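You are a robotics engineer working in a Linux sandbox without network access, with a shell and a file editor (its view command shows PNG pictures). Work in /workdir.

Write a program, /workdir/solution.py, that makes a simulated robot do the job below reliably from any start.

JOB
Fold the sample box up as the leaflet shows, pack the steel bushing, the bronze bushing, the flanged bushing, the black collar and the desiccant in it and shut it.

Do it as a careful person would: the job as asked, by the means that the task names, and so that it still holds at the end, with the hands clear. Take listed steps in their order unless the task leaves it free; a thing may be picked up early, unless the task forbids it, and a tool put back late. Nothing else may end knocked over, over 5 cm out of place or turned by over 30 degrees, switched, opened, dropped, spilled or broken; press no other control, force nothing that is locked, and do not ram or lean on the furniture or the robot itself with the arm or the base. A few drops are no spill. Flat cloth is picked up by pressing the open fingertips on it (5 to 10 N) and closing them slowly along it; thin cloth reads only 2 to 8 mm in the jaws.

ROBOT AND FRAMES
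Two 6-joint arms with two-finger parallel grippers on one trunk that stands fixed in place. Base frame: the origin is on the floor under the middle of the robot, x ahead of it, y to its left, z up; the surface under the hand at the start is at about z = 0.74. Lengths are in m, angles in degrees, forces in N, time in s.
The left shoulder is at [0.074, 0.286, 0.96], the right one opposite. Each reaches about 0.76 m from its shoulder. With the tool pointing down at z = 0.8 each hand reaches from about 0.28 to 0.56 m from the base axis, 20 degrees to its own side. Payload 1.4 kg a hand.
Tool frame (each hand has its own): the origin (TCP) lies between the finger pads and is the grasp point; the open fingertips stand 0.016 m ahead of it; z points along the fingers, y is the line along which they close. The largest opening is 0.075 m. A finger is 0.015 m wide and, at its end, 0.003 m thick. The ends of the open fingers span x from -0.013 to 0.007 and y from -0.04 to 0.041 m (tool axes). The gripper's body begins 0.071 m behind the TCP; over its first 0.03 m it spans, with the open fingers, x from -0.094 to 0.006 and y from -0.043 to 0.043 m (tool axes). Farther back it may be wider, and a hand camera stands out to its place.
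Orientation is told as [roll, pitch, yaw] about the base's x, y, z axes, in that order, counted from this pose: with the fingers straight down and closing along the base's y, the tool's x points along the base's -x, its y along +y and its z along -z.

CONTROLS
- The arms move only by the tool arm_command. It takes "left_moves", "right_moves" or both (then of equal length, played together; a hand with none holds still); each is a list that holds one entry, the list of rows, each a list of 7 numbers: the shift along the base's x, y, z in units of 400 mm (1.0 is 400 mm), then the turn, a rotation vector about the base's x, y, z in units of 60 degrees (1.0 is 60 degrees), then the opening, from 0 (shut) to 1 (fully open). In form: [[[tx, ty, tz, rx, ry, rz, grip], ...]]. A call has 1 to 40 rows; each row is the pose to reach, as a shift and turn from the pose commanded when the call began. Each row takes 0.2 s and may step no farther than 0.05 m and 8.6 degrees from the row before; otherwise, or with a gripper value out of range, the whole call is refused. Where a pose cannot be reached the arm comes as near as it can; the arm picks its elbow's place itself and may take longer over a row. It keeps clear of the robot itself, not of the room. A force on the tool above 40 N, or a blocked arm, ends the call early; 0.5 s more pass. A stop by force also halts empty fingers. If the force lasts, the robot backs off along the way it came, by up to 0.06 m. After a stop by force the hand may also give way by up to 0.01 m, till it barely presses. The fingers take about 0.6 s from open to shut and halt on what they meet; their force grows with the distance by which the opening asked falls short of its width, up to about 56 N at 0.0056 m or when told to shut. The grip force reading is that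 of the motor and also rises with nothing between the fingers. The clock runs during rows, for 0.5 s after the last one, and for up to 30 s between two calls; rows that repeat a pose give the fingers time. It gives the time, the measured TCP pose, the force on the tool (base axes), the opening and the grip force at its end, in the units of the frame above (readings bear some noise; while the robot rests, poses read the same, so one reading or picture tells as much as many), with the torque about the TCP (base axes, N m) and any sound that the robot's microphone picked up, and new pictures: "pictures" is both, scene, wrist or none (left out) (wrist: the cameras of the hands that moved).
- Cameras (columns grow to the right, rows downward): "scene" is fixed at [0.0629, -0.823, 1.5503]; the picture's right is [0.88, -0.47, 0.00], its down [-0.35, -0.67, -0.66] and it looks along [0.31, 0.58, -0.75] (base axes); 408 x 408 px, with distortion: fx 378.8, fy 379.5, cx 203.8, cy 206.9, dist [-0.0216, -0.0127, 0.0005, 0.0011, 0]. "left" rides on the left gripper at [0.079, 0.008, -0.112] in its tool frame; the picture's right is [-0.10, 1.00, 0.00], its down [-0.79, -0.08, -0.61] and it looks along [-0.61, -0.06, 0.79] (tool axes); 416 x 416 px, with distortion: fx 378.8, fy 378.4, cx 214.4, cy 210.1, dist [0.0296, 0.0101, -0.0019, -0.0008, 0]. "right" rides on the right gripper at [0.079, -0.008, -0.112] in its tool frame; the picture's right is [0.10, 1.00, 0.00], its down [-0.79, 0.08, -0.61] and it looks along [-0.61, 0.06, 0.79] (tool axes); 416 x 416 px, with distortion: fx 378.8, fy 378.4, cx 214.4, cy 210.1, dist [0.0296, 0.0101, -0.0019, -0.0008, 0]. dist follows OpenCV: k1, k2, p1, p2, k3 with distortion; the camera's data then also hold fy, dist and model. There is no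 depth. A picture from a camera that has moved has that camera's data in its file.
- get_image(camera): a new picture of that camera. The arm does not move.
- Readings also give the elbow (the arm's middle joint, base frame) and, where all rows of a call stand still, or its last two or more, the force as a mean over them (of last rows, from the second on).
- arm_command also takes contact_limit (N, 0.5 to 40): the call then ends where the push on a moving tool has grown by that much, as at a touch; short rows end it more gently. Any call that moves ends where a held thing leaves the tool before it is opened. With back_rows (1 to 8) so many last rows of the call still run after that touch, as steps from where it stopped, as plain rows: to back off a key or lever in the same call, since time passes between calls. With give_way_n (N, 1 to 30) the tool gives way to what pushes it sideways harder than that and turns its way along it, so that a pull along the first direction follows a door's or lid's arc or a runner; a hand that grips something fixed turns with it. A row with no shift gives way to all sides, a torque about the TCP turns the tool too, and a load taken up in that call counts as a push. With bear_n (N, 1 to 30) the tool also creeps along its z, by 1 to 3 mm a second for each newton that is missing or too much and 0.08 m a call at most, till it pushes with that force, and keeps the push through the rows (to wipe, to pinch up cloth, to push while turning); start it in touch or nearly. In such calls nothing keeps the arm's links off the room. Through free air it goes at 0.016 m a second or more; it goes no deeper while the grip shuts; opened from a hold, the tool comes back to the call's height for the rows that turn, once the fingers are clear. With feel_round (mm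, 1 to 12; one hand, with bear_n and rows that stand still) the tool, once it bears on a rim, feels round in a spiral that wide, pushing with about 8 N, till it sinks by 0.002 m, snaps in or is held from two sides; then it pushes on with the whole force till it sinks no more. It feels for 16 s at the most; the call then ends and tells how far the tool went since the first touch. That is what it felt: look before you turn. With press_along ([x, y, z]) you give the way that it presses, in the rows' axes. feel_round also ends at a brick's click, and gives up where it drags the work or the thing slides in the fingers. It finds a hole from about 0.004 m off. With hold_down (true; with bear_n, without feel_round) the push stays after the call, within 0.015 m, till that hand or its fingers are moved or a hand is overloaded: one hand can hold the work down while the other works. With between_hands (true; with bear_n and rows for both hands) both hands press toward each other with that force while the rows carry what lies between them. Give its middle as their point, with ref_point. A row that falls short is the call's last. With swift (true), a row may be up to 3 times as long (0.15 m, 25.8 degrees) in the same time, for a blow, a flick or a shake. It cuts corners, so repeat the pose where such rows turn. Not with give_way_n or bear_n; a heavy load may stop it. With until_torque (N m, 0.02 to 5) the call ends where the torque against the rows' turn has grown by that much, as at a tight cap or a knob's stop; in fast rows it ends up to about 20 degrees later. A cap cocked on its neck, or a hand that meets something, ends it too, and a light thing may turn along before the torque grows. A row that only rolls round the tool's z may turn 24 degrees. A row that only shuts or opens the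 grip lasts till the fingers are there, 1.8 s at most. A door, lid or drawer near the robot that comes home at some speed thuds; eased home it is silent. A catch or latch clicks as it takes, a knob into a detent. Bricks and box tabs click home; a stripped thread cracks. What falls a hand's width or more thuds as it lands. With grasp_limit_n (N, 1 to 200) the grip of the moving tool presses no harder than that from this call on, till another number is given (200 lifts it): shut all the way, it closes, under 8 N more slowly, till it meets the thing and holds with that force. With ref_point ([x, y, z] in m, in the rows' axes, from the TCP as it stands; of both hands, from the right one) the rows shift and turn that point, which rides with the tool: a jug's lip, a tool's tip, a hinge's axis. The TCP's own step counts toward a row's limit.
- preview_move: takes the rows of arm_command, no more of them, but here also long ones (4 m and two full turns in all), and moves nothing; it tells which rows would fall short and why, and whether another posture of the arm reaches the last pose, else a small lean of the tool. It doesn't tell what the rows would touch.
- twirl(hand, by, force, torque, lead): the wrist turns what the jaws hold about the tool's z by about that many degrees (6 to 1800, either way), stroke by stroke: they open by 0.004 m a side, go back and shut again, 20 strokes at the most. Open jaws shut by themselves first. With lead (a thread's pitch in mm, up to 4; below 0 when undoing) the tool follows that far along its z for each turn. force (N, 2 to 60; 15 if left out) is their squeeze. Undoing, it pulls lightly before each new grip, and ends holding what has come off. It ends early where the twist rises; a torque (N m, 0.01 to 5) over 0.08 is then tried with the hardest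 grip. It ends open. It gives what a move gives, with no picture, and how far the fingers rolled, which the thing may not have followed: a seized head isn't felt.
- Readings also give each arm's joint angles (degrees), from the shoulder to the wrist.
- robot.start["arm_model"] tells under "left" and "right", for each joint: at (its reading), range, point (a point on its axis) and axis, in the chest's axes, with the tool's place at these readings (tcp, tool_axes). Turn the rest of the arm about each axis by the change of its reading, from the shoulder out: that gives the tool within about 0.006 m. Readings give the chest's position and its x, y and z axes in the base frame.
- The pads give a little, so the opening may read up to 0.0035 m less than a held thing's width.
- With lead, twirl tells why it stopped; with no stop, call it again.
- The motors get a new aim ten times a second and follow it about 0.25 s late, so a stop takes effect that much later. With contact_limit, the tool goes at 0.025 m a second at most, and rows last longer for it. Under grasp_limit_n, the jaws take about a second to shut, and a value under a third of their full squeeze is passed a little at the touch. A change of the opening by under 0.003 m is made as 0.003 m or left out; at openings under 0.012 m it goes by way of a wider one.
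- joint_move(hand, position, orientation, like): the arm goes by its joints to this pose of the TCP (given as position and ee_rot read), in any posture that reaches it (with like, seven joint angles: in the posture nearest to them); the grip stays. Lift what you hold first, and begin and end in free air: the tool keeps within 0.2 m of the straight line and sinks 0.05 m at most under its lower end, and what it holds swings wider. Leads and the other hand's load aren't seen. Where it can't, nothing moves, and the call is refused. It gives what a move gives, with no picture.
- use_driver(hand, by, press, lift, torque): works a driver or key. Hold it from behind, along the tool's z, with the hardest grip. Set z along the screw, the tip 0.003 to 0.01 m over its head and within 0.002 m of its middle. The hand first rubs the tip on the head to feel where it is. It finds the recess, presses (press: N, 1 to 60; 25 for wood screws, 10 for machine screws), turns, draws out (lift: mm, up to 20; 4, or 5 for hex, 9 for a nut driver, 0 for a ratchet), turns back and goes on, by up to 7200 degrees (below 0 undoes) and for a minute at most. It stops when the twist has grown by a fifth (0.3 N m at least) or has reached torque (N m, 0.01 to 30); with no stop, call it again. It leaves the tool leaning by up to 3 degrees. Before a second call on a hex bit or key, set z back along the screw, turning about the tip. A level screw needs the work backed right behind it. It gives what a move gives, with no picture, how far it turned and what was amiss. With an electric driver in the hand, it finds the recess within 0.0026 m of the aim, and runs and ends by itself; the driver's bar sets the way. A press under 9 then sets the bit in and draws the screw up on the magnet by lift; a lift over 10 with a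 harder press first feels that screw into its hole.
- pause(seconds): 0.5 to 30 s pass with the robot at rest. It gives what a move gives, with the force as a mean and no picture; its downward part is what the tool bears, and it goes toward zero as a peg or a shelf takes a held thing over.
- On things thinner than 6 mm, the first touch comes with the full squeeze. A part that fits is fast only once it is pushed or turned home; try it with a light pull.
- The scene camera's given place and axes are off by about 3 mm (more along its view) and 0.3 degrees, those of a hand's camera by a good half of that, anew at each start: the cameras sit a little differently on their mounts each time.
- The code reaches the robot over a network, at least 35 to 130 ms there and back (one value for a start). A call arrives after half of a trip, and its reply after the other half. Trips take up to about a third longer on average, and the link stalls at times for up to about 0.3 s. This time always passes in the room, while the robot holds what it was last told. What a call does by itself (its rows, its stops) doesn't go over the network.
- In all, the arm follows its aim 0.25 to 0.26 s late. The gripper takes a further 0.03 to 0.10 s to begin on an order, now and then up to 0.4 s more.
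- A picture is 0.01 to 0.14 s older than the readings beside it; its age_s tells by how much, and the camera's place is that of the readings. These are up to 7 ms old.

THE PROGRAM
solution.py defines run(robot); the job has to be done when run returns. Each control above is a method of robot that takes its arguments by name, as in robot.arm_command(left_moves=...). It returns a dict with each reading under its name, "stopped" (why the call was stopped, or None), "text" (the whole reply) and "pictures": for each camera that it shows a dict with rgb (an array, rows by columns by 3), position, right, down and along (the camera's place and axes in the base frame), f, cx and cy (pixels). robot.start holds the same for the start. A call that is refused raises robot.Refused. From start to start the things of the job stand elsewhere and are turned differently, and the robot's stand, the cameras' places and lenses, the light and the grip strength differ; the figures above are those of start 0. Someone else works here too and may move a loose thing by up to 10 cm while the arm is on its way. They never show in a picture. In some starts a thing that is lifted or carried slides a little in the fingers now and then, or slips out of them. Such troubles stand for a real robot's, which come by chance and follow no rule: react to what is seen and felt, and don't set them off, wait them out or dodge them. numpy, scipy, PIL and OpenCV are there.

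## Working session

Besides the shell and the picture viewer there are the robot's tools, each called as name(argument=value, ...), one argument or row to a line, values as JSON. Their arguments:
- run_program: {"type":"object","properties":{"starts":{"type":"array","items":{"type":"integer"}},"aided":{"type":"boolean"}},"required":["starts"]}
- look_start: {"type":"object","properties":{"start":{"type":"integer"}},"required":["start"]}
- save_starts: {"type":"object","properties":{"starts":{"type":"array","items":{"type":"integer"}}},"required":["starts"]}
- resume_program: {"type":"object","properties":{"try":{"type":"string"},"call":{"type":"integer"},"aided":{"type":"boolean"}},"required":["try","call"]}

Start 0 reads:
time_s: 0.0
left_position: [0.2705, 0.0419, 0.953]
left_ee_rot: [-0.1, -0.7, -0.6]
left_contact_force: [-0.3, -0.1, 0.1]
left_wrist_torque: [0.02, -0.02, 0.03]
left_grip_width: 0.0749
left_grasp_force: 0.2
left_joint angles: [45.7, 19.6, 0.0, 87.5, 72.3, 90.4, 45.0]
left_elbow: [0.1362, 0.222, 1.2091]
right_position: [0.3775, -0.2973, 0.9517]
right_ee_rot: [0.7, -0.2, 0.8]
right_contact_force: [0.5, -0.1, -0.6]
right_wrist_torque: [0.02, 0.0, 0.0]
right_grip_width: 0.0749
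right_grasp_force: 0.1
right_joint angles: [0.2, 19.7, 0.0, 87.8, 72.2, 89.3, -0.6]
right_elbow: [0.1689, -0.3, 1.209]
chest position: [0.0001, -0.0001, 0.96]
chest axes: [[1.0, 0.0, 0.0], [0.0, 1.0, 0.0], [0.0, 0.0, 1.0]]
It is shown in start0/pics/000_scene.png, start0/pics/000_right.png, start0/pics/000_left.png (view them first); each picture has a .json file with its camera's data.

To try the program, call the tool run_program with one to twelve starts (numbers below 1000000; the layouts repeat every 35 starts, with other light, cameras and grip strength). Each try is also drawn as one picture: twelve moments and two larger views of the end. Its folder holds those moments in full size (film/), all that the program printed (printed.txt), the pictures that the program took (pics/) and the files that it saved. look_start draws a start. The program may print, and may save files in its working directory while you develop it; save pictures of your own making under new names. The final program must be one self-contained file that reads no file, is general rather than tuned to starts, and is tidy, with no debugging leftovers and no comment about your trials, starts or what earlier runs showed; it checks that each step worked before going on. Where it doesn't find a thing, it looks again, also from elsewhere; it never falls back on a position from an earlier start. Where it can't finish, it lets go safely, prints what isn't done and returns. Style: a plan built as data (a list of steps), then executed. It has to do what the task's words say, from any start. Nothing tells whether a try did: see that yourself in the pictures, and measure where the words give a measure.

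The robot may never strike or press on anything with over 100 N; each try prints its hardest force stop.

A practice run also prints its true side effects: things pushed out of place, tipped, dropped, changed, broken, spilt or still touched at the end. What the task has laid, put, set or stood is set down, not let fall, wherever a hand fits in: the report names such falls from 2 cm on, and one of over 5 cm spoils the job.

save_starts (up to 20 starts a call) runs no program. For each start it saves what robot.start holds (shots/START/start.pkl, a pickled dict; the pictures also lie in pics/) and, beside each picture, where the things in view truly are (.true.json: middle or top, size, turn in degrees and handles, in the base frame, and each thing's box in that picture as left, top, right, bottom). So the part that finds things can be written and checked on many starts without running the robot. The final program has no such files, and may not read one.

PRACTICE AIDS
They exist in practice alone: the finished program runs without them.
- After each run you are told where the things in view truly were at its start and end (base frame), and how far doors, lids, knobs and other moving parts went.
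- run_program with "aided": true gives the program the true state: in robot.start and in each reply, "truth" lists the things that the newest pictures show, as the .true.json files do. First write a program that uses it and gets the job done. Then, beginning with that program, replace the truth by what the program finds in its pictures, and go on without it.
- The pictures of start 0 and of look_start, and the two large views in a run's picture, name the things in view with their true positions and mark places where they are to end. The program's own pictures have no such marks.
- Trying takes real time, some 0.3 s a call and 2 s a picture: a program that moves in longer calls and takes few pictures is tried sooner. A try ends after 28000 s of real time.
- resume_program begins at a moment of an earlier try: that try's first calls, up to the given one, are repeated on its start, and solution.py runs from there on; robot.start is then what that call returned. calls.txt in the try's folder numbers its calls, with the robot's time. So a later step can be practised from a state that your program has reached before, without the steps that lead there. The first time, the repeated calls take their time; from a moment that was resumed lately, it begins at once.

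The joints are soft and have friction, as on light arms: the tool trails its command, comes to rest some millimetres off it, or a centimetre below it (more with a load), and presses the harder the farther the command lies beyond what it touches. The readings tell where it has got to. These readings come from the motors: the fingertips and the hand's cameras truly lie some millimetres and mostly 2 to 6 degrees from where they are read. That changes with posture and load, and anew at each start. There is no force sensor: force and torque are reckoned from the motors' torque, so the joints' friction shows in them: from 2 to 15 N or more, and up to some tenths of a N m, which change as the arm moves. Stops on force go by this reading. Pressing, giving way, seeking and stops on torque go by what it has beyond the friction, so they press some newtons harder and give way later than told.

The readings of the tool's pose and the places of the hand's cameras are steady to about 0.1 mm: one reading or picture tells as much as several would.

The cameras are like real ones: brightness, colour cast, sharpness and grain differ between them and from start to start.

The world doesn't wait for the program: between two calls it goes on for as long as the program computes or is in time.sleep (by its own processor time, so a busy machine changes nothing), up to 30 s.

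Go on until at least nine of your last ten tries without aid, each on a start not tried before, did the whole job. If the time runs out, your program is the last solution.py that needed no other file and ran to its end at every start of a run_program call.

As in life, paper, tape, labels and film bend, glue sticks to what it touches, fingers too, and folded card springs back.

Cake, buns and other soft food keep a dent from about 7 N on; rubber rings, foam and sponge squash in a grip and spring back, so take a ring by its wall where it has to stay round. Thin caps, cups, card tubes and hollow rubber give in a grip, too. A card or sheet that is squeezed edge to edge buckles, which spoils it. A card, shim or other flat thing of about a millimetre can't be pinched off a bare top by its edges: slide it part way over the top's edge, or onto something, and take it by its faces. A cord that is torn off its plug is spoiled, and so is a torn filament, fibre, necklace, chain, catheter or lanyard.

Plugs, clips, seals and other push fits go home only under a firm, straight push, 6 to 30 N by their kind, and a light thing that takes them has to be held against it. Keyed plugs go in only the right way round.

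```bash
cd /workdir; ls -laR . | head -50; cat start0/pics/*.json; nproc; free -g; python3 -c "import cv2, numpy, scipy; print(cv2.__version__, numpy.__version__, scipy.__version__)"
```

```text
.:
total 16
drwxr-xr-x  4 agent agent 4096 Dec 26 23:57 .
drwxr-xr-x 22 root  root  4096 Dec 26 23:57 ..
drwxr-xr-x  2 agent agent 4096 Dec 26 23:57 pics
drwxr-xr-x  3 agent agent 4096 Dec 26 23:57 start0

./pics:
total 8
drwxr-xr-x 2 agent agent 4096 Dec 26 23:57 .
drwxr-xr-x 4 agent agent 4096 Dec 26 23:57 ..

./start0:
total 12
drwxr-xr-x 3 agent agent 4096 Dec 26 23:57 .
drwxr-xr-x 4 agent agent 4096 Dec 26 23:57 ..
drwxr-xr-x 2 agent agent 4096 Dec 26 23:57 pics

./start0/pics:
total 696
drwxr-xr-x 2 agent agent   4096 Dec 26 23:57 .
drwxr-xr-x 3 agent agent   4096 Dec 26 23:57 ..
-rw-r--r-- 1 agent agent    279 Jan  1  1970 000_left.json
-rw-r--r-- 1 agent agent 257769 Jan  1  1970 000_left.png
-rw-r--r-- 1 agent agent    277 Jan  1  1970 000_right.json
-rw-r--r-- 1 agent agent 192769 Jan  1  1970 000_right.png
-rw-r--r-- 1 agent agent    277 Jan  1  1970 000_scene.json
-rw-r--r-- 1 agent agent 236539 Jan  1  1970 000_scene.png
{"position": [0.1898, 0.0501, 1.0639], "right": [0.1101, 0.9939, -0.0017], "down": [0.7782, -0.0851, 0.6222], "along": [0.6183, -0.0699, -0.7828], "f": 378.8, "cx": 214.4, "cy": 210.1, "fy": 378.4, "dist": [0.0296, 0.0101, -0.0019, -0.0008, 0], "model": "radial", "age_s": 0.121}{"position": [0.2982, -0.3084, 1.0632], "right": [-0.1098, 0.9939, 0.0108], "down": [0.7832, 0.0799, 0.6166], "along": [0.6119, 0.0762, -0.7873], "f": 378.8, "cx": 214.4, "cy": 210.1, "fy": 378.4, "dist": [0.0296, 0.0101, -0.0019, -0.0008, 0], "model": "radial", "age_s": 0.12}{"position": [0.0629, -0.823, 1.5503], "right": [0.8831, -0.4692, 0.0], "down": [-0.3537, -0.6656, -0.6572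], "along": [0.3084, 0.5803, -0.7537], "f": 378.8, "cx": 203.8, "cy": 206.9, "fy": 379.5, "dist": [-0.0216, -0.0127, 0.0005, 0.0011, 0], "model": "radial", "age_s": 0.113}2
               total        used        free      shared  buff/cache   available
Mem:               3           0           3           0           0           3
Swap:              0           0           0
4.12.0 2.3.5 1.16.1
```

View /workdir/start0/pics/000_scene.png

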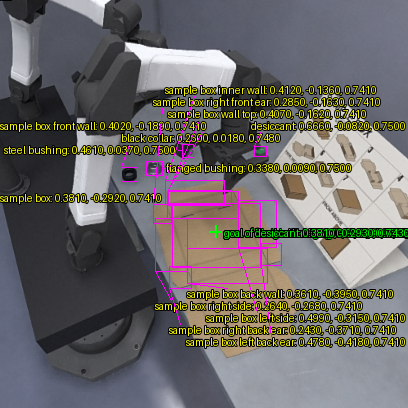

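View /workdir/start0/pics/000_right.png

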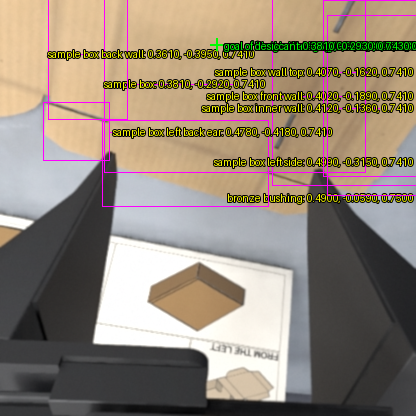

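View /workdir/start0/pics/000_left.png

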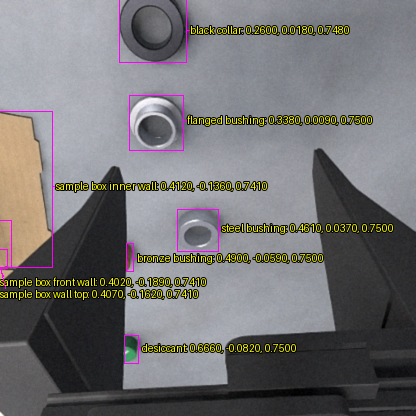

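save_starts(
  starts=[0,1,2,3,4,5,6,7,8,9,10,11,12,13,14,15,16,17,18,19],
)

```text
shots/0: start.pkl, pics/000_scene.true.json, pics/000_right.true.json, pics/000_left.true.json
shots/1: start.pkl, pics/000_scene.true.json, pics/000_right.true.json, pics/000_left.true.json
shots/2: start.pkl, pics/000_scene.true.json, pics/000_right.true.json, pics/000_left.true.json
shots/3: start.pkl, pics/000_scene.true.json, pics/000_right.true.json, pics/000_left.true.json
shots/4: start.pkl, pics/000_scene.true.json, pics/000_right.true.json, pics/000_left.true.json
shots/5: start.pkl, pics/000_scene.true.json, pics/000_right.true.json, pics/000_left.true.json
shots/6: start.pkl, pics/000_scene.true.json, pics/000_right.true.json, pics/000_left.true.json
shots/7: start.pkl, pics/000_scene.true.json, pics/000_right.true.json, pics/000_left.true.json
shots/8: start.pkl, pics/000_scene.true.json, pics/000_right.true.json, pics/000_left.true.json
shots/9: start.pkl, pics/000_scene.true.json, pics/000_right.true.json, pics/000_left.true.json
shots/10: start.pkl, pics/000_scene.true.json, pics/000_right.true.json, pics/000_left.true.json
shots/11: start.pkl, pics/000_scene.true.json, pics/000_right.true.json, pics/000_left.true.json
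shots/12: start.pkl, pics/000_scene.true.json, pics/000_right.true.json, pics/000_left.true.json
shots/13: start.pkl, pics/000_scene.true.json, pics/000_right.true.json, pics/000_left.true.json
shots/14: start.pkl, pics/000_scene.true.json, pics/000_right.true.json, pics/000_left.true.json
shots/15: start.pkl, pics/000_scene.true.json, pics/000_right.true.json, pics/000_left.true.json
shots/16: start.pkl, pics/000_scene.true.json, pics/000_right.true.json, pics/000_left.true.json
shots/17: start.pkl, pics/000_scene.true.json, pics/000_right.true.json, pics/000_left.true.json
shots/18: start.pkl, pics/000_scene.true.json, pics/000_right.true.json, pics/000_left.true.json
shots/19: start.pkl, pics/000_scene.true.json, pics/000_right.true.json, pics/000_left.true.json
```

look_start(
  start=1,
)

```text
time_s: 0.0
left_position: [0.2951, 0.1593, 0.99]
left_ee_rot: [0.5, -0.6, -0.4]
left_contact_force: [-1.1, 0.7, -0.6]
left_wrist_torque: [0.05, -0.02, 0.0]
left_grip_width: 0.0749
left_grasp_force: 0.1
left_joint angles: [27.2, 8.6, 0.0, 92.9, 78.2, 90.7, 26.7]
left_elbow: [0.113, 0.2728, 1.2211]
right_position: [0.2708, -0.0423, 0.9923]
right_ee_rot: [-0.3, -0.7, 0.7]
right_contact_force: [0.5, 0.4, -0.6]
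right_wrist_torque: [0.0, 0.01, -0.03]
right_grip_width: 0.0749
right_grasp_force: 0.0
right_joint angles: [45.7, 20.0, 0.0, 78.0, 81.6, 90.7, 45.1]
right_elbow: [0.137, -0.221, 1.2081]
chest position: [0.0001, 0.0, 0.9598]
chest axes: [[1.0, 0.0004, 0.0], [-0.0004, 1.0, 0.0], [0.0, 0.0, 1.0]]
pictures: runs/002_start1/pics/000_scene.png, runs/002_start1/pics/000_right.png, runs/002_start1/pics/000_left.png
```

```bash
cd /workdir; ls shots/0 shots/0/pics; for f in shots/0/pics/*.true.json; do echo $f; python3 -m json.tool --compact $f; done; python3 -c "
import pickle
d=pickle.load(open('shots/0/start.pkl','rb'))
for k,v in d.items():
    if k=='pictures':
        for c,p in v.items(): print(c,{a:(b.shape if a=='rgb' else b) for a,b in p.items()})
    else: print(k,v)
"
```

```text
shots/0:
pics
start.pkl

shots/0/pics:
000_left.json
000_left.png
000_left.true.json
000_right.json
000_right.png
000_right.true.json
000_scene.json
000_scene.png
000_scene.true.json
shots/0/pics/000_left.true.json
{"time_s":0.0,"things":[{"name":"sample box","centre":[0.381,-0.292,0.741],"size":[0.193,0.163,0.003],"yaw":169.0,"tilt":0,"foot_top_z":[0.74,0.743]},{"name":"steel bushing","centre":[0.461,0.037,0.75],"size":[0.044,0.044,0.02],"yaw":-98.0,"tilt":0,"foot_top_z":[0.74,0.76],"box":[177,209,218,251]},{"name":"sample box inside","top":[0.381,-0.293,0.743],"size":[0.166,0.126],"yaw":169.0},{"name":"bronze bushing","centre":[0.49,-0.059,0.75],"size":[0.038,0.038,0.021],"yaw":61.0,"tilt":0,"foot_top_z":[0.74,0.761],"box":[126,243,133,271]},{"name":"flanged bushing","centre":[0.338,0.009,0.75],"size":[0.048,0.048,0.021],"yaw":-151.0,"tilt":0,"foot_top_z":[0.74,0.761],"box":[129,95,183,150]},{"name":"black collar","centre":[0.26,0.018,0.748],"size":[0.047,0.047,0.017],"yaw":171.0,"tilt":0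,"foot_top_z":[0.74,0.757],"box":[119,-6,186,62]},{"name":"desiccant","centre":[0.666,-0.082,0.75],"size":[0.038,0.038,0.02],"yaw":-46.0,"tilt":0,"foot_top_z":[0.74,0.76],"box":[124,335,138,363]},{"name":"sample box back wall","centre":[0.361,-0.395,0.741],"moves":"turns","axis":[-0.98,0.2,0.0],"pivot":[0.365,-0.372,0.741],"now":-0.0,"shut_open":[90.0,0.0]},{"name":"sample box front wall","centre":[0.402,-0.189,0.741],"moves":"turns","axis":[0.98,-0.2,0.0],"pivot":[0.397,-0.212,0.741],"now":-0.0,"shut_open":[90.0,0.0],"box":[-1,249,7,268]},{"name":"sample box right side","centre":[0.264,-0.268,0.741],"moves":"turns","axis":[0.2,0.98,0.0],"pivot":[0.287,-0.273,0.741],"now":0.0,"shut_open":[90.0,0.0]},{"name":"sample box left side","centre":[0.499,-0.315,0.741],"moves":"turns","axis":[-0.2,-0.98,0.0],"pivot":[0.476,-0.311,0.741],"now":0.0,"shut_open":[90.0,0.0]},{"name":"sample box wall top","centre":[0.407,-0.162,0.741],"moves":"turns","axis":[0.98,-0.2,0.0],"pivot":[0.407,-0.166,0.741],"now":-0.0,"shut_open":[90.0,0.0],"box":[-1,220,11,267]},{"name":"sample box right back ear","centre":[0.243,-0.371,0.741],"handles":[[0.243,-0.391,0.741]],"moves":"turns","axis":[-0.98,0.2,0.0],"pivot":[0.248,-0.345,0.741],"now":0.0,"shut_open":[90.0,0.0]},{"name":"sample box left back ear","centre":[0.478,-0.418,0.741],"handles":[[0.465,-0.436,0.741]],"moves":"turns","axis":[-0.98,0.2,0.0],"pivot":[0.484,-0.392,0.741],"now":0.0,"shut_open":[90.0,0.0]},{"name":"sample box right front ear","centre":[0.285,-0.163,0.741],"handles":[[0.293,-0.141,0.741]],"moves":"turns","axis":[0.98,-0.2,0.0],"pivot":[0.278,-0.191,0.741],"now":-0.0,"shut_open":[90.0,0.0]},{"name":"sample box inner wall","centre":[0.412,-0.136,0.741],"handles":[[0.415,-0.121,0.741]],"moves":"turns","axis":[0.98,-0.2,0.0],"pivot":[0.408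,-0.159,0.741],"now":0.0,"shut_open":[90.0,0.0],"box":[-1,111,52,267]}]}
shots/0/pics/000_right.true.json
{"time_s":0.0,"things":[{"name":"sample box","centre":[0.381,-0.292,0.741],"size":[0.193,0.163,0.003],"yaw":169.0,"tilt":0,"foot_top_z":[0.74,0.743],"box":[104,-6,365,172]},{"name":"steel bushing","centre":[0.461,0.037,0.75],"size":[0.044,0.044,0.02],"yaw":-98.0,"tilt":0,"foot_top_z":[0.74,0.76]},{"name":"sample box inside","top":[0.381,-0.293,0.743],"size":[0.166,0.126],"yaw":169.0},{"name":"bronze bushing","centre":[0.49,-0.059,0.75],"size":[0.038,0.038,0.021],"yaw":61.0,"tilt":0,"foot_top_z":[0.74,0.761],"box":[419,180,429,212]},{"name":"flanged bushing","centre":[0.338,0.009,0.75],"size":[0.048,0.048,0.021],"yaw":-151.0,"tilt":0,"foot_top_z":[0.74,0.761]},{"name":"black collar","centre":[0.26,0.018,0.748],"size":[0.047,0.047,0.017],"yaw":171.0,"tilt":0,"foot_top_z":[0.74,0.757]},{"name":"desiccant","centre":[0.666,-0.082,0.75],"size":[0.038,0.038,0.02],"yaw":-46.0,"tilt":0,"foot_top_z":[0.74,0.76]},{"name":"sample box back wall","centre":[0.361,-0.395,0.741],"moves":"turns","axis":[-0.98,0.2,0.0],"pivot":[0.365,-0.372,0.741],"now":-0.0,"shut_open":[90.0,0.0],"box":[48,-7,127,119]},{"name":"sample box front wall","centre":[0.402,-0.189,0.741],"moves":"turns","axis":[0.98,-0.2,0.0],"pivot":[0.397,-0.212,0.741],"now":-0.0,"shut_open":[90.0,0.0],"box":[272,-8,432,185]},{"name":"sample box right side","centre":[0.264,-0.268,0.741],"moves":"turns","axis":[0.2,0.98,0.0],"pivot":[0.287,-0.273,0.741],"now":0.0,"shut_open":[90.0,0.0]},{"name":"sample box left side","centre":[0.499,-0.315,0.741],"moves":"turns","axis":[-0.2,-0.98,0.0],"pivot":[0.476,-0.311,0.741],"now":0.0,"shut_open":[90.0,0.0],"box":[102,120,268,206]},{"name":"sample box wall top","centre":[0.407,-0.162,0.741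],"moves":"turns","axis":[0.98,-0.2,0.0],"pivot":[0.407,-0.166,0.741],"now":-0.0,"shut_open":[90.0,0.0],"box":[323,0,432,176]},{"name":"sample box right back ear","centre":[0.243,-0.371,0.741],"handles":[[0.243,-0.391,0.741]],"moves":"turns","axis":[-0.98,0.2,0.0],"pivot":[0.248,-0.345,0.741],"now":0.0,"shut_open":[90.0,0.0]},{"name":"sample box left back ear","centre":[0.478,-0.418,0.741],"handles":[[0.465,-0.436,0.741]],"moves":"turns","axis":[-0.98,0.2,0.0],"pivot":[0.484,-0.392,0.741],"now":0.0,"shut_open":[90.0,0.0],"box":[43,102,109,160]},{"name":"sample box right front ear","centre":[0.285,-0.163,0.741],"handles":[[0.293,-0.141,0.741]],"moves":"turns","axis":[0.98,-0.2,0.0],"pivot":[0.278,-0.191,0.741],"now":-0.0,"shut_open":[90.0,0.0]},{"name":"sample box inner wall","centre":[0.412,-0.136,0.741],"handles":[[0.415,-0.121,0.741]],"moves":"turns","axis":[0.98,-0.2,0.0],"pivot":[0.408,-0.159,0.741],"now":0.0,"shut_open":[90.0,0.0],"box":[327,15,431,195]}]}
shots/0/pics/000_scene.true.json
{"time_s":0.0,"things":[{"name":"sample box","centre":[0.381,-0.292,0.741],"size":[0.193,0.163,0.003],"yaw":169.0,"tilt":0,"foot_top_z":[0.74,0.743],"box":[172,203,260,267]},{"name":"steel bushing","centre":[0.461,0.037,0.75],"size":[0.044,0.044,0.02],"yaw":-98.0,"tilt":0,"foot_top_z":[0.74,0.76],"box":[182,144,193,157]},{"name":"sample box inside","top":[0.381,-0.293,0.743],"size":[0.166,0.126],"yaw":169.0},{"name":"bronze bushing","centre":[0.49,-0.059,0.75],"size":[0.038,0.038,0.021],"yaw":61.0,"tilt":0,"foot_top_z":[0.74,0.761]},{"name":"flanged bushing","centre":[0.338,0.009,0.75],"size":[0.048,0.048,0.021],"yaw":-151.0,"tilt":0,"foot_top_z":[0.74,0.761],"box":[146,161,162,175]},{"name":"black collar","centre":[0.26,0.018,0.748],"size":[0.047,0.047,0.017],"yaw":171.0,"tilt":0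,"foot_top_z":[0.74,0.757],"box":[121,167,137,181]},{"name":"desiccant","centre":[0.666,-0.082,0.75],"size":[0.038,0.038,0.02],"yaw":-46.0,"tilt":0,"foot_top_z":[0.74,0.76],"box":[254,146,266,156]},{"name":"sample box back wall","centre":[0.361,-0.395,0.741],"moves":"turns","axis":[-0.98,0.2,0.0],"pivot":[0.365,-0.372,0.741],"now":-0.0,"shut_open":[90.0,0.0],"box":[187,248,267,283]},{"name":"sample box front wall","centre":[0.402,-0.189,0.741],"moves":"turns","axis":[0.98,-0.2,0.0],"pivot":[0.397,-0.212,0.741],"now":-0.0,"shut_open":[90.0,0.0],"box":[167,191,238,218]},{"name":"sample box right side","centre":[0.264,-0.268,0.741],"moves":"turns","axis":[0.2,0.98,0.0],"pivot":[0.287,-0.273,0.741],"now":0.0,"shut_open":[90.0,0.0],"box":[155,218,187,271]},{"name":"sample box left side","centre":[0.499,-0.315,0.741],"moves":"turns","axis":[-0.2,-0.98,0.0],"pivot":[0.476,-0.311,0.741],"now":0.0,"shut_open":[90.0,0.0],"box":[238,200,276,247]},{"name":"sample box wall top","centre":[0.407,-0.162,0.741],"moves":"turns","axis":[0.98,-0.2,0.0],"pivot":[0.407,-0.166,0.741],"now":-0.0,"shut_open":[90.0,0.0],"box":[168,190,231,205]},{"name":"sample box right back ear","centre":[0.243,-0.371,0.741],"handles":[[0.243,-0.391,0.741]],"moves":"turns","axis":[-0.98,0.2,0.0],"pivot":[0.248,-0.345,0.741],"now":0.0,"shut_open":[90.0,0.0],"box":[169,266,191,288]},{"name":"sample box left back ear","centre":[0.478,-0.418,0.741],"handles":[[0.465,-0.436,0.741]],"moves":"turns","axis":[-0.98,0.2,0.0],"pivot":[0.484,-0.392,0.741],"now":0.0,"shut_open":[90.0,0.0],"box":[261,243,281,265]},{"name":"sample box right front ear","centre":[0.285,-0.163,0.741],"handles":[[0.293,-0.141,0.741]],"moves":"turns","axis":[0.98,-0.2,0.0],"pivot":[0.278,-0.191,0.741],"now":-0.0,"shut_open":[90.0,0.0],"box":[153,204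,171,223]},{"name":"sample box inner wall","centre":[0.412,-0.136,0.741],"handles":[[0.415,-0.121,0.741]],"moves":"turns","axis":[0.98,-0.2,0.0],"pivot":[0.408,-0.159,0.741],"now":0.0,"shut_open":[90.0,0.0],"box":[165,180,224,204]}]}
stopped None
text time_s: 0.0
left_position: [0.2705, 0.0419, 0.953]
left_ee_rot: [-0.1, -0.7, -0.6]
left_contact_force: [-0.3, -0.1, 0.1]
left_wrist_torque: [0.02, -0.02, 0.03]
left_grip_width: 0.0749
left_grasp_force: 0.2
left_joint angles: [45.7, 19.6, 0.0, 87.5, 72.3, 90.4, 45.0]
left_elbow: [0.1362, 0.222, 1.2091]
right_position: [0.3775, -0.2973, 0.9517]
right_ee_rot: [0.7, -0.2, 0.8]
right_contact_force: [0.5, -0.1, -0.6]
right_wrist_torque: [0.02, 0.0, 0.0]
right_grip_width: 0.0749
right_grasp_force: 0.1
right_joint angles: [0.2, 19.7, 0.0, 87.8, 72.2, 89.3, -0.6]
right_elbow: [0.1689, -0.3, 1.209]
chest position: [0.0001, -0.0001, 0.96]
chest axes: [[1.0, 0.0, 0.0], [0.0, 1.0, 0.0], [0.0, 0.0, 1.0]]
time_s 0.0
left_position [0.2705, 0.0419, 0.953]
left_ee_rot [-0.1, -0.7, -0.6]
left_contact_force [-0.3, -0.1, 0.1]
left_wrist_torque [0.02, -0.02, 0.03]
left_grip_width 0.0749
left_grasp_force 0.2
left_joint angles [45.7, 19.6, 0.0, 87.5, 72.3, 90.4, 45.0]
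left_elbow [0.1362, 0.222, 1.2091]
right_position [0.3775, -0.2973, 0.9517]
right_ee_rot [0.7, -0.2, 0.8]
right_contact_force [0.5, -0.1, -0.6]
right_wrist_torque [0.02, 0.0, 0.0]
right_grip_width 0.0749
right_grasp_force 0.1
right_joint angles [0.2, 19.7, 0.0, 87.8, 72.2, 89.3, -0.6]
right_elbow [0.1689, -0.3, 1.209]
chest position [0.0001, -0.0001, 0.96]
chest axes [[1.0, 0.0, 0.0], [0.0, 1.0, 0.0], [0.0, 0.0, 1.0]]
scene {'position': array([ 0.0629, -0.823 ,  1.5503]), 'right': array([ 0.8831, -0.4692,  0.    ]), 'down': array([-0.3537, -0.6656, -0.6572]), 'along': array([ 0.3084,  0.5803, -0.7537]), 'f': 378.8, 'cx': 203.8, 'cy': 206.9, 'fy': 379.5, 'dist': array([-0.0216, -0.0127,  0.0005,  0.0011,  0.    ]), 'model': 'radial', 'age_s': 0.113, 'rgb': (408, 408, 3)}
right {'position': array([ 0.2982, -0.3084,  1.0632]), 'right': array([-0.1098,  0.9939,  0.0108]), 'down': array([0.7832, 0.0799, 0.6166]), 'along': array([ 0.6119,  0.0762, -0.7873]), 'f': 378.8, 'cx': 214.4, 'cy': 210.1, 'fy': 378.4, 'dist': array([ 0.0296,  0.0101, -0.0019, -0.0008,  0.    ]), 'model': 'radial', 'age_s': 0.12, 'rgb': (416, 416, 3)}
left {'position': array([0.1898, 0.0501, 1.0639]), 'right': array([ 0.1101,  0.9939, -0.0017]), 'down': array([ 0.7782, -0.0851,  0.6222]), 'along': array([ 0.6183, -0.0699, -0.7828]), 'f': 378.8, 'cx': 214.4, 'cy': 210.1, 'fy': 378.4, 'dist': array([ 0.0296,  0.0101, -0.0019, -0.0008,  0.    ]), 'model': 'radial', 'age_s': 0.121, 'rgb': (416, 416, 3)}
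arm_model {'left': {'at': [45.65, 19.59, 0.0, 87.54, 72.3, 90.44, 45.02], 'range': [[-148.0, 173.0], [-88.0, 118.0], [0.0, 0.0], [2.0, 175.0], [-88.0, 88.0], [2.0, 178.0], [-118.0, 118.0]], 'point': [[0.06, 0.3, -0.0409], [0.074, 0.2857, 0.0], [0.074, 0.2857, 0.0], [0.1359, 0.2224, 0.2487], [0.3119, 0.0423, 0.2339], [0.34, 0.0136, 0.1603], [0.3128, 0.0418, 0.1246]], 'axis': [[0.0, 0.0, -1.0], [0.7151, 0.699, 0.0], [0.0, 0.0, 0.0], [0.7151, 0.699, 0.0], [0.7151, 0.699, 0.0], [0.699, -0.7151, 0.0098], [-0.0124, 0.0016, 0.9999]], 'slides': [False, False, False, False, False, False, False], 'tcp': [0.2705, 0.042, -0.007], 'tool_axes': [[-0.9999, 0.0109, -0.0124], [0.0109, 0.9999, -0.0015], [0.0124, -0.0016, -0.9999]]}, 'right': {'at': [0.19, 19.69, 0.0, 87.82, 72.25, 89.28, -0.61], 'range': [[-148.0, 173.0], [-88.0, 118.0], [0.0, 0.0], [2.0, 175.0], [-88.0, 88.0], [2.0, 178.0], [-118.0, 118.0]], 'point': [[0.06, -0.3, -0.0409], [0.08, -0.2999, 0.0], [0.08, -0.2999, 0.0], [0.169, -0.2996, 0.2486], [0.4207, -0.2988, 0.232], [0.4605, -0.2986, 0.1582], [0.4211, -0.2983, 0.1227]], 'axis': [[0.0, 0.0, 1.0], [-0.0034, 1.0, 0.0], [0.0, 0.0, 0.0], [-0.0034, 1.0, 0.0], [-0.0034, 1.0, 0.0], [-1.0, -0.0034, -0.0042], [0.0041, 0.0126, -0.9999]], 'slides': [False, False, False, False, False, False, False], 'tcp': [0.3776, -0.2973, -0.0084], 'tool_axes': [[-0.9999, -0.0141, -0.0043], [-0.0141, 0.9998, 0.0125], [0.0041, 0.0126, -0.9999]]}}
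```

save_starts(
  starts=[20,21,22,23,24,25,26,27,28,29,30,31,32,33,34],
)

```text
shots/20: start.pkl, pics/000_scene.true.json, pics/000_right.true.json, pics/000_left.true.json
shots/21: start.pkl, pics/000_scene.true.json, pics/000_right.true.json, pics/000_left.true.json
shots/22: start.pkl, pics/000_scene.true.json, pics/000_right.true.json, pics/000_left.true.json
shots/23: start.pkl, pics/000_scene.true.json, pics/000_right.true.json, pics/000_left.true.json
shots/24: start.pkl, pics/000_scene.true.json, pics/000_right.true.json, pics/000_left.true.json
shots/25: start.pkl, pics/000_scene.true.json, pics/000_right.true.json, pics/000_left.true.json
shots/26: start.pkl, pics/000_scene.true.json, pics/000_right.true.json, pics/000_left.true.json
shots/27: start.pkl, pics/000_scene.true.json, pics/000_right.true.json, pics/000_left.true.json
shots/28: start.pkl, pics/000_scene.true.json, pics/000_right.true.json, pics/000_left.true.json
shots/29: start.pkl, pics/000_scene.true.json, pics/000_right.true.json, pics/000_left.true.json
shots/30: start.pkl, pics/000_scene.true.json, pics/000_right.true.json, pics/000_left.true.json
shots/31: start.pkl, pics/000_scene.true.json, pics/000_right.true.json, pics/000_left.true.json
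shots/32: start.pkl, pics/000_scene.true.json, pics/000_right.true.json, pics/000_left.true.json
shots/33: start.pkl, pics/000_scene.true.json, pics/000_right.true.json, pics/000_left.true.json
shots/34: start.pkl, pics/000_scene.true.json, pics/000_right.true.json, pics/000_left.true.json
```

```bash
cd /workdir; mkdir -p v; cat > mont.py <<'E'
import sys
from PIL import Image, ImageDraw
def mont(files,out,cols=4,scale=1.0,labels=None):
    ims=[Image.open(f).convert('RGB') for f in files]
    w=int(max(i.width for i in ims)*scale);h=int(max(i.height for i in ims)*scale)
    rows=(len(ims)+cols-1)//cols
    M=Image.new('RGB',(w*cols,h*rows))
    for k,i in enumerate(ims):
        i=i.resize((int(i.width*scale),int(i.height*scale)),Image.LANCZOS)
        ImageDraw.Draw(i).text((3,3),labels[k] if labels else files[k][-28:],fill=(255,255,0))
        M.paste(i,(w*(k%cols),h*(k//cols)))
    M.save(out)
if __name__=='__main__':
    mont(sys.argv[4:],sys.argv[1],int(sys.argv[2]),float(sys.argv[3]))
E
python3 mont.py v/a.png 4 1 $(for i in $(seq 0 11); do echo shots/$i/pics/000_scene.png; done)
python3 mont.py v/b.png 1 3 shots/0/pics/000_scene.png
python3 - <<'E'
import json
for s in range(35):
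    t=json.load(open(f'shots/{s}/pics/000_scene.true.json'))['things']
    d={x['name']:x for x in t}
    b=d['sample box']
    print(s,b['centre'],b['size'],b['yaw'],[ (n[:3],d[n]['centre'][:2],d[n]['size'][0],d[n]['size'][2]) for n in ['steel bushing','bronze bushing','flanged bushing','black collar','desiccant'] if n in d])
E
```

```text
0 [0.381, -0.292, 0.741] [0.193, 0.163, 0.003] 169.0 [('ste', [0.461, 0.037], 0.044, 0.02), ('bro', [0.49, -0.059], 0.038, 0.021), ('fla', [0.338, 0.009], 0.048, 0.021), ('bla', [0.26, 0.018], 0.047, 0.017), ('des', [0.666, -0.082], 0.038, 0.02)]
1 [0.434, -0.156, 0.741] [0.193, 0.163, 0.003] 153.0 [('ste', [0.429, 0.216], 0.044, 0.02), ('bro', [0.329, 0.265], 0.038, 0.021), ('fla', [0.389, 0.115], 0.048, 0.021), ('bla', [0.444, 0.329], 0.047, 0.017), ('des', [0.3, 0.065], 0.038, 0.02)]
2 [0.512, -0.194, 0.741] [0.193, 0.163, 0.003] -166.0 [('ste', [0.413, 0.177], 0.044, 0.02), ('bro', [0.375, 0.106], 0.038, 0.021), ('fla', [0.493, 0.368], 0.048, 0.021), ('bla', [0.538, 0.107], 0.047, 0.017), ('des', [0.461, 0.088], 0.038, 0.02)]
3 [0.475, -0.254, 0.741] [0.193, 0.163, 0.003] -177.0 [('ste', [0.459, 0.195], 0.044, 0.02), ('bro', [0.541, 0.221], 0.038, 0.021), ('fla', [0.418, 0.116], 0.048, 0.021), ('bla', [0.676, -0.057], 0.047, 0.017), ('des', [0.6, 0.054], 0.038, 0.02)]
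4 [0.405, -0.231, 0.741] [0.193, 0.163, 0.003] -151.0 [('ste', [0.456, 0.292], 0.044, 0.02), ('bro', [0.408, 0.17], 0.038, 0.021), ('fla', [0.617, -0.09], 0.048, 0.021), ('bla', [0.461, 0.009], 0.047, 0.017)]
5 [0.459, -0.147, 0.741] [0.193, 0.163, 0.003] 161.0 [('ste', [0.447, 0.103], 0.044, 0.02), ('bro', [0.622, 0.043], 0.038, 0.021), ('fla', [0.566, 0.134], 0.048, 0.021), ('bla', [0.493, 0.211], 0.047, 0.017), ('des', [0.53, 0.047], 0.038, 0.02)]
6 [0.402, -0.214, 0.741] [0.193, 0.163, 0.003] -159.0 [('ste', [0.522, 0.094], 0.044, 0.02), ('bro', [0.579, 0.191], 0.038, 0.021), ('fla', [0.457, 0.203], 0.048, 0.021), ('bla', [0.41, 0.043], 0.047, 0.017), ('des', [0.265, 0.078], 0.038, 0.02)]
7 [0.472, -0.131, 0.741] [0.193, 0.163, 0.003] -143.0 [('ste', [0.686, 0.183], 0.044, 0.02), ('bro', [0.404, 0.323], 0.038, 0.021), ('fla', [0.463, 0.151], 0.048, 0.021), ('bla', [0.548, 0.161], 0.047, 0.017)]
8 [0.463, -0.286, 0.741] [0.193, 0.163, 0.003] 158.0 [('ste', [0.562, -0.028], 0.044, 0.02), ('bro', [0.392, 0.102], 0.038, 0.021), ('fla', [0.7, 0.034], 0.048, 0.021), ('bla', [0.444, -0.042], 0.047, 0.017), ('des', [0.401, 0.033], 0.038, 0.02)]
9 [0.409, -0.196, 0.741] [0.193, 0.163, 0.003] 168.0 [('ste', [0.327, 0.036], 0.044, 0.02), ('bro', [0.4, 0.209], 0.038, 0.021), ('fla', [0.299, 0.121], 0.048, 0.021), ('bla', [0.428, 0.039], 0.047, 0.017), ('des', [0.539, 0.016], 0.038, 0.02)]
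10 [0.488, -0.067, 0.741] [0.193, 0.163, 0.003] -163.0 [('ste', [0.51, 0.173], 0.044, 0.02), ('bro', [0.372, 0.334], 0.038, 0.021), ('fla', [0.64, 0.224], 0.048, 0.021), ('bla', [0.544, 0.325], 0.047, 0.017), ('des', [0.642, 0.154], 0.038, 0.02)]
11 [0.531, -0.161, 0.741] [0.193, 0.163, 0.003] 155.0 [('ste', [0.471, 0.097], 0.044, 0.02), ('bro', [0.39, 0.153], 0.038, 0.021), ('fla', [0.341, 0.305], 0.048, 0.021), ('bla', [0.58, 0.148], 0.047, 0.017), ('des', [0.545, 0.313], 0.038, 0.02)]
12 [0.437, -0.013, 0.741] [0.193, 0.163, 0.003] -173.0 [('ste', [0.454, 0.34], 0.044, 0.02), ('bro', [0.31, 0.275], 0.038, 0.021), ('fla', [0.342, 0.196], 0.048, 0.021), ('bla', [0.442, 0.202], 0.047, 0.017), ('des', [0.54, 0.214], 0.038, 0.02)]
13 [0.483, -0.102, 0.741] [0.193, 0.163, 0.003] -169.0 [('ste', [0.308, 0.07], 0.044, 0.02), ('bro', [0.284, 0.165], 0.038, 0.021), ('fla', [0.456, 0.194], 0.048, 0.021), ('bla', [0.428, 0.098], 0.047, 0.017), ('des', [0.372, 0.194], 0.038, 0.02)]
14 [0.529, -0.173, 0.741] [0.193, 0.163, 0.003] 165.0 [('ste', [0.435, 0.232], 0.044, 0.02), ('bro', [0.37, 0.121], 0.038, 0.021), ('fla', [0.387, -0.01], 0.048, 0.021), ('bla', [0.529, 0.066], 0.047, 0.017), ('des', [0.596, 0.159], 0.038, 0.02)]
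15 [0.491, -0.295, 0.741] [0.193, 0.163, 0.003] -167.0 [('ste', [0.58, 0.079], 0.044, 0.02), ('bro', [0.476, 0.153], 0.038, 0.021), ('fla', [0.598, 0.161], 0.048, 0.021), ('bla', [0.391, 0.211], 0.047, 0.017), ('des', [0.405, 0.057], 0.038, 0.02)]
16 [0.337, -0.189, 0.741] [0.193, 0.163, 0.003] 179.0 [('ste', [0.428, 0.284], 0.044, 0.02), ('bro', [0.444, 0.173], 0.038, 0.021), ('fla', [0.572, 0.204], 0.048, 0.021), ('bla', [0.274, 0.129], 0.047, 0.017), ('des', [0.453, 0.041], 0.038, 0.02)]
17 [0.482, -0.277, 0.741] [0.193, 0.163, 0.003] -157.0 [('ste', [0.32, 0.025], 0.044, 0.02), ('bro', [0.538, 0.007], 0.038, 0.021), ('fla', [0.574, 0.187], 0.048, 0.021), ('bla', [0.65, 0.0], 0.047, 0.017)]
18 [0.44, -0.05, 0.741] [0.193, 0.163, 0.003] 172.0 [('ste', [0.452, 0.182], 0.044, 0.02), ('bro', [0.378, 0.263], 0.038, 0.021), ('fla', [0.555, 0.176], 0.048, 0.021), ('bla', [0.534, 0.37], 0.047, 0.017), ('des', [0.618, 0.286], 0.038, 0.02)]
19 [0.468, -0.227, 0.741] [0.193, 0.163, 0.003] 177.0 [('ste', [0.631, -0.086], 0.044, 0.02), ('bro', [0.466, 0.159], 0.038, 0.021), ('fla', [0.53, -0.014], 0.048, 0.021), ('bla', [0.419, 0.027], 0.047, 0.017), ('des', [0.701, 0.061], 0.038, 0.02)]
20 [0.46, -0.153, 0.741] [0.193, 0.163, 0.003] -176.0 [('ste', [0.611, 0.099], 0.044, 0.02), ('bro', [0.511, 0.14], 0.038, 0.021), ('fla', [0.377, 0.09], 0.048, 0.021), ('bla', [0.595, 0.229], 0.047, 0.017), ('des', [0.718, 0.209], 0.038, 0.02)]
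21 [0.487, -0.2, 0.741] [0.193, 0.163, 0.003] -147.0 [('ste', [0.583, 0.24], 0.044, 0.02), ('bro', [0.426, 0.132], 0.038, 0.021), ('fla', [0.671, 0.137], 0.048, 0.021), ('bla', [0.513, 0.091], 0.047, 0.017), ('des', [0.652, 0.06], 0.038, 0.02)]
22 [0.459, -0.203, 0.741] [0.193, 0.163, 0.003] 166.0 [('ste', [0.482, 0.165], 0.044, 0.02), ('bro', [0.364, 0.097], 0.038, 0.021), ('fla', [0.574, 0.156], 0.048, 0.021), ('bla', [0.452, 0.012], 0.047, 0.017), ('des', [0.584, 0.071], 0.038, 0.02)]
23 [0.421, -0.213, 0.741] [0.193, 0.163, 0.003] -176.0 [('ste', [0.528, 0.021], 0.044, 0.02), ('bro', [0.587, 0.095], 0.038, 0.021), ('fla', [0.492, 0.191], 0.048, 0.021), ('bla', [0.334, 0.13], 0.047, 0.017), ('des', [0.367, 0.018], 0.038, 0.02)]
24 [0.437, -0.227, 0.741] [0.193, 0.163, 0.003] 150.0 [('ste', [0.334, 0.055], 0.044, 0.02), ('bro', [0.424, 0.124], 0.038, 0.021), ('fla', [0.434, 0.053], 0.048, 0.021), ('bla', [0.525, 0.004], 0.047, 0.017), ('des', [0.617, 0.064], 0.038, 0.02)]
25 [0.498, -0.005, 0.741] [0.193, 0.163, 0.003] -158.0 [('ste', [0.541, 0.197], 0.044, 0.02), ('bro', [0.413, 0.176], 0.038, 0.021), ('fla', [0.415, 0.259], 0.048, 0.021), ('bla', [0.684, 0.044], 0.047, 0.017), ('des', [0.496, 0.269], 0.038, 0.02)]
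26 [0.453, -0.253, 0.741] [0.193, 0.163, 0.003] 166.0 [('ste', [0.442, -0.012], 0.044, 0.02), ('bro', [0.574, 0.244], 0.038, 0.021), ('fla', [0.581, 0.028], 0.048, 0.021), ('bla', [0.4, 0.155], 0.047, 0.017), ('des', [0.262, 0.206], 0.038, 0.02)]
27 [0.508, -0.23, 0.741] [0.193, 0.163, 0.003] 166.0 [('ste', [0.501, -0.007], 0.044, 0.02), ('bro', [0.479, 0.189], 0.038, 0.021), ('fla', [0.671, 0.197], 0.048, 0.021), ('bla', [0.428, 0.063], 0.047, 0.017), ('des', [0.577, 0.138], 0.038, 0.02)]
28 [0.411, -0.188, 0.741] [0.193, 0.163, 0.003] -172.0 [('ste', [0.411, 0.04], 0.044, 0.02), ('bro', [0.645, 0.136], 0.038, 0.021), ('fla', [0.339, 0.098], 0.048, 0.021), ('bla', [0.527, 0.032], 0.047, 0.017), ('des', [0.601, 0.037], 0.038, 0.02)]
29 [0.478, -0.142, 0.741] [0.193, 0.163, 0.003] 159.0 [('ste', [0.539, 0.106], 0.044, 0.02), ('bro', [0.657, 0.13], 0.038, 0.021), ('fla', [0.602, 0.25], 0.048, 0.021), ('bla', [0.485, 0.251], 0.047, 0.017), ('des', [0.371, 0.139], 0.038, 0.02)]
30 [0.477, -0.087, 0.741] [0.193, 0.163, 0.003] -159.0 [('ste', [0.38, 0.265], 0.044, 0.02), ('bro', [0.357, 0.099], 0.038, 0.021), ('fla', [0.654, 0.285], 0.048, 0.021), ('bla', [0.456, 0.152], 0.047, 0.017), ('des', [0.529, 0.292], 0.038, 0.02)]
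31 [0.414, -0.119, 0.741] [0.193, 0.163, 0.003] 148.0 [('ste', [0.407, 0.137], 0.044, 0.02), ('bro', [0.654, 0.118], 0.038, 0.021), ('fla', [0.502, 0.284], 0.048, 0.021), ('bla', [0.49, 0.194], 0.047, 0.017), ('des', [0.381, 0.206], 0.038, 0.02)]
32 [0.382, -0.256, 0.741] [0.193, 0.163, 0.003] -172.0 [('ste', [0.268, 0.098], 0.044, 0.02), ('bro', [0.516, 0.017], 0.038, 0.021), ('fla', [0.572, 0.117], 0.048, 0.021), ('bla', [0.588, -0.007], 0.047, 0.017), ('des', [0.315, 0.185], 0.038, 0.02)]
33 [0.369, -0.282, 0.741] [0.193, 0.163, 0.003] 175.0 [('ste', [0.371, 0.169], 0.044, 0.02), ('bro', [0.411, -0.073], 0.038, 0.021), ('fla', [0.502, 0.06], 0.048, 0.021), ('bla', [0.305, -0.048], 0.047, 0.017), ('des', [0.392, 0.085], 0.038, 0.02)]
34 [0.407, -0.271, 0.741] [0.193, 0.163, 0.003] -170.0 [('ste', [0.327, -0.066], 0.044, 0.02), ('bro', [0.478, 0.116], 0.038, 0.021), ('fla', [0.53, 0.003], 0.048, 0.021), ('bla', [0.578, -0.077], 0.047, 0.017), ('des', [0.665, 0.015], 0.038, 0.02)]
```

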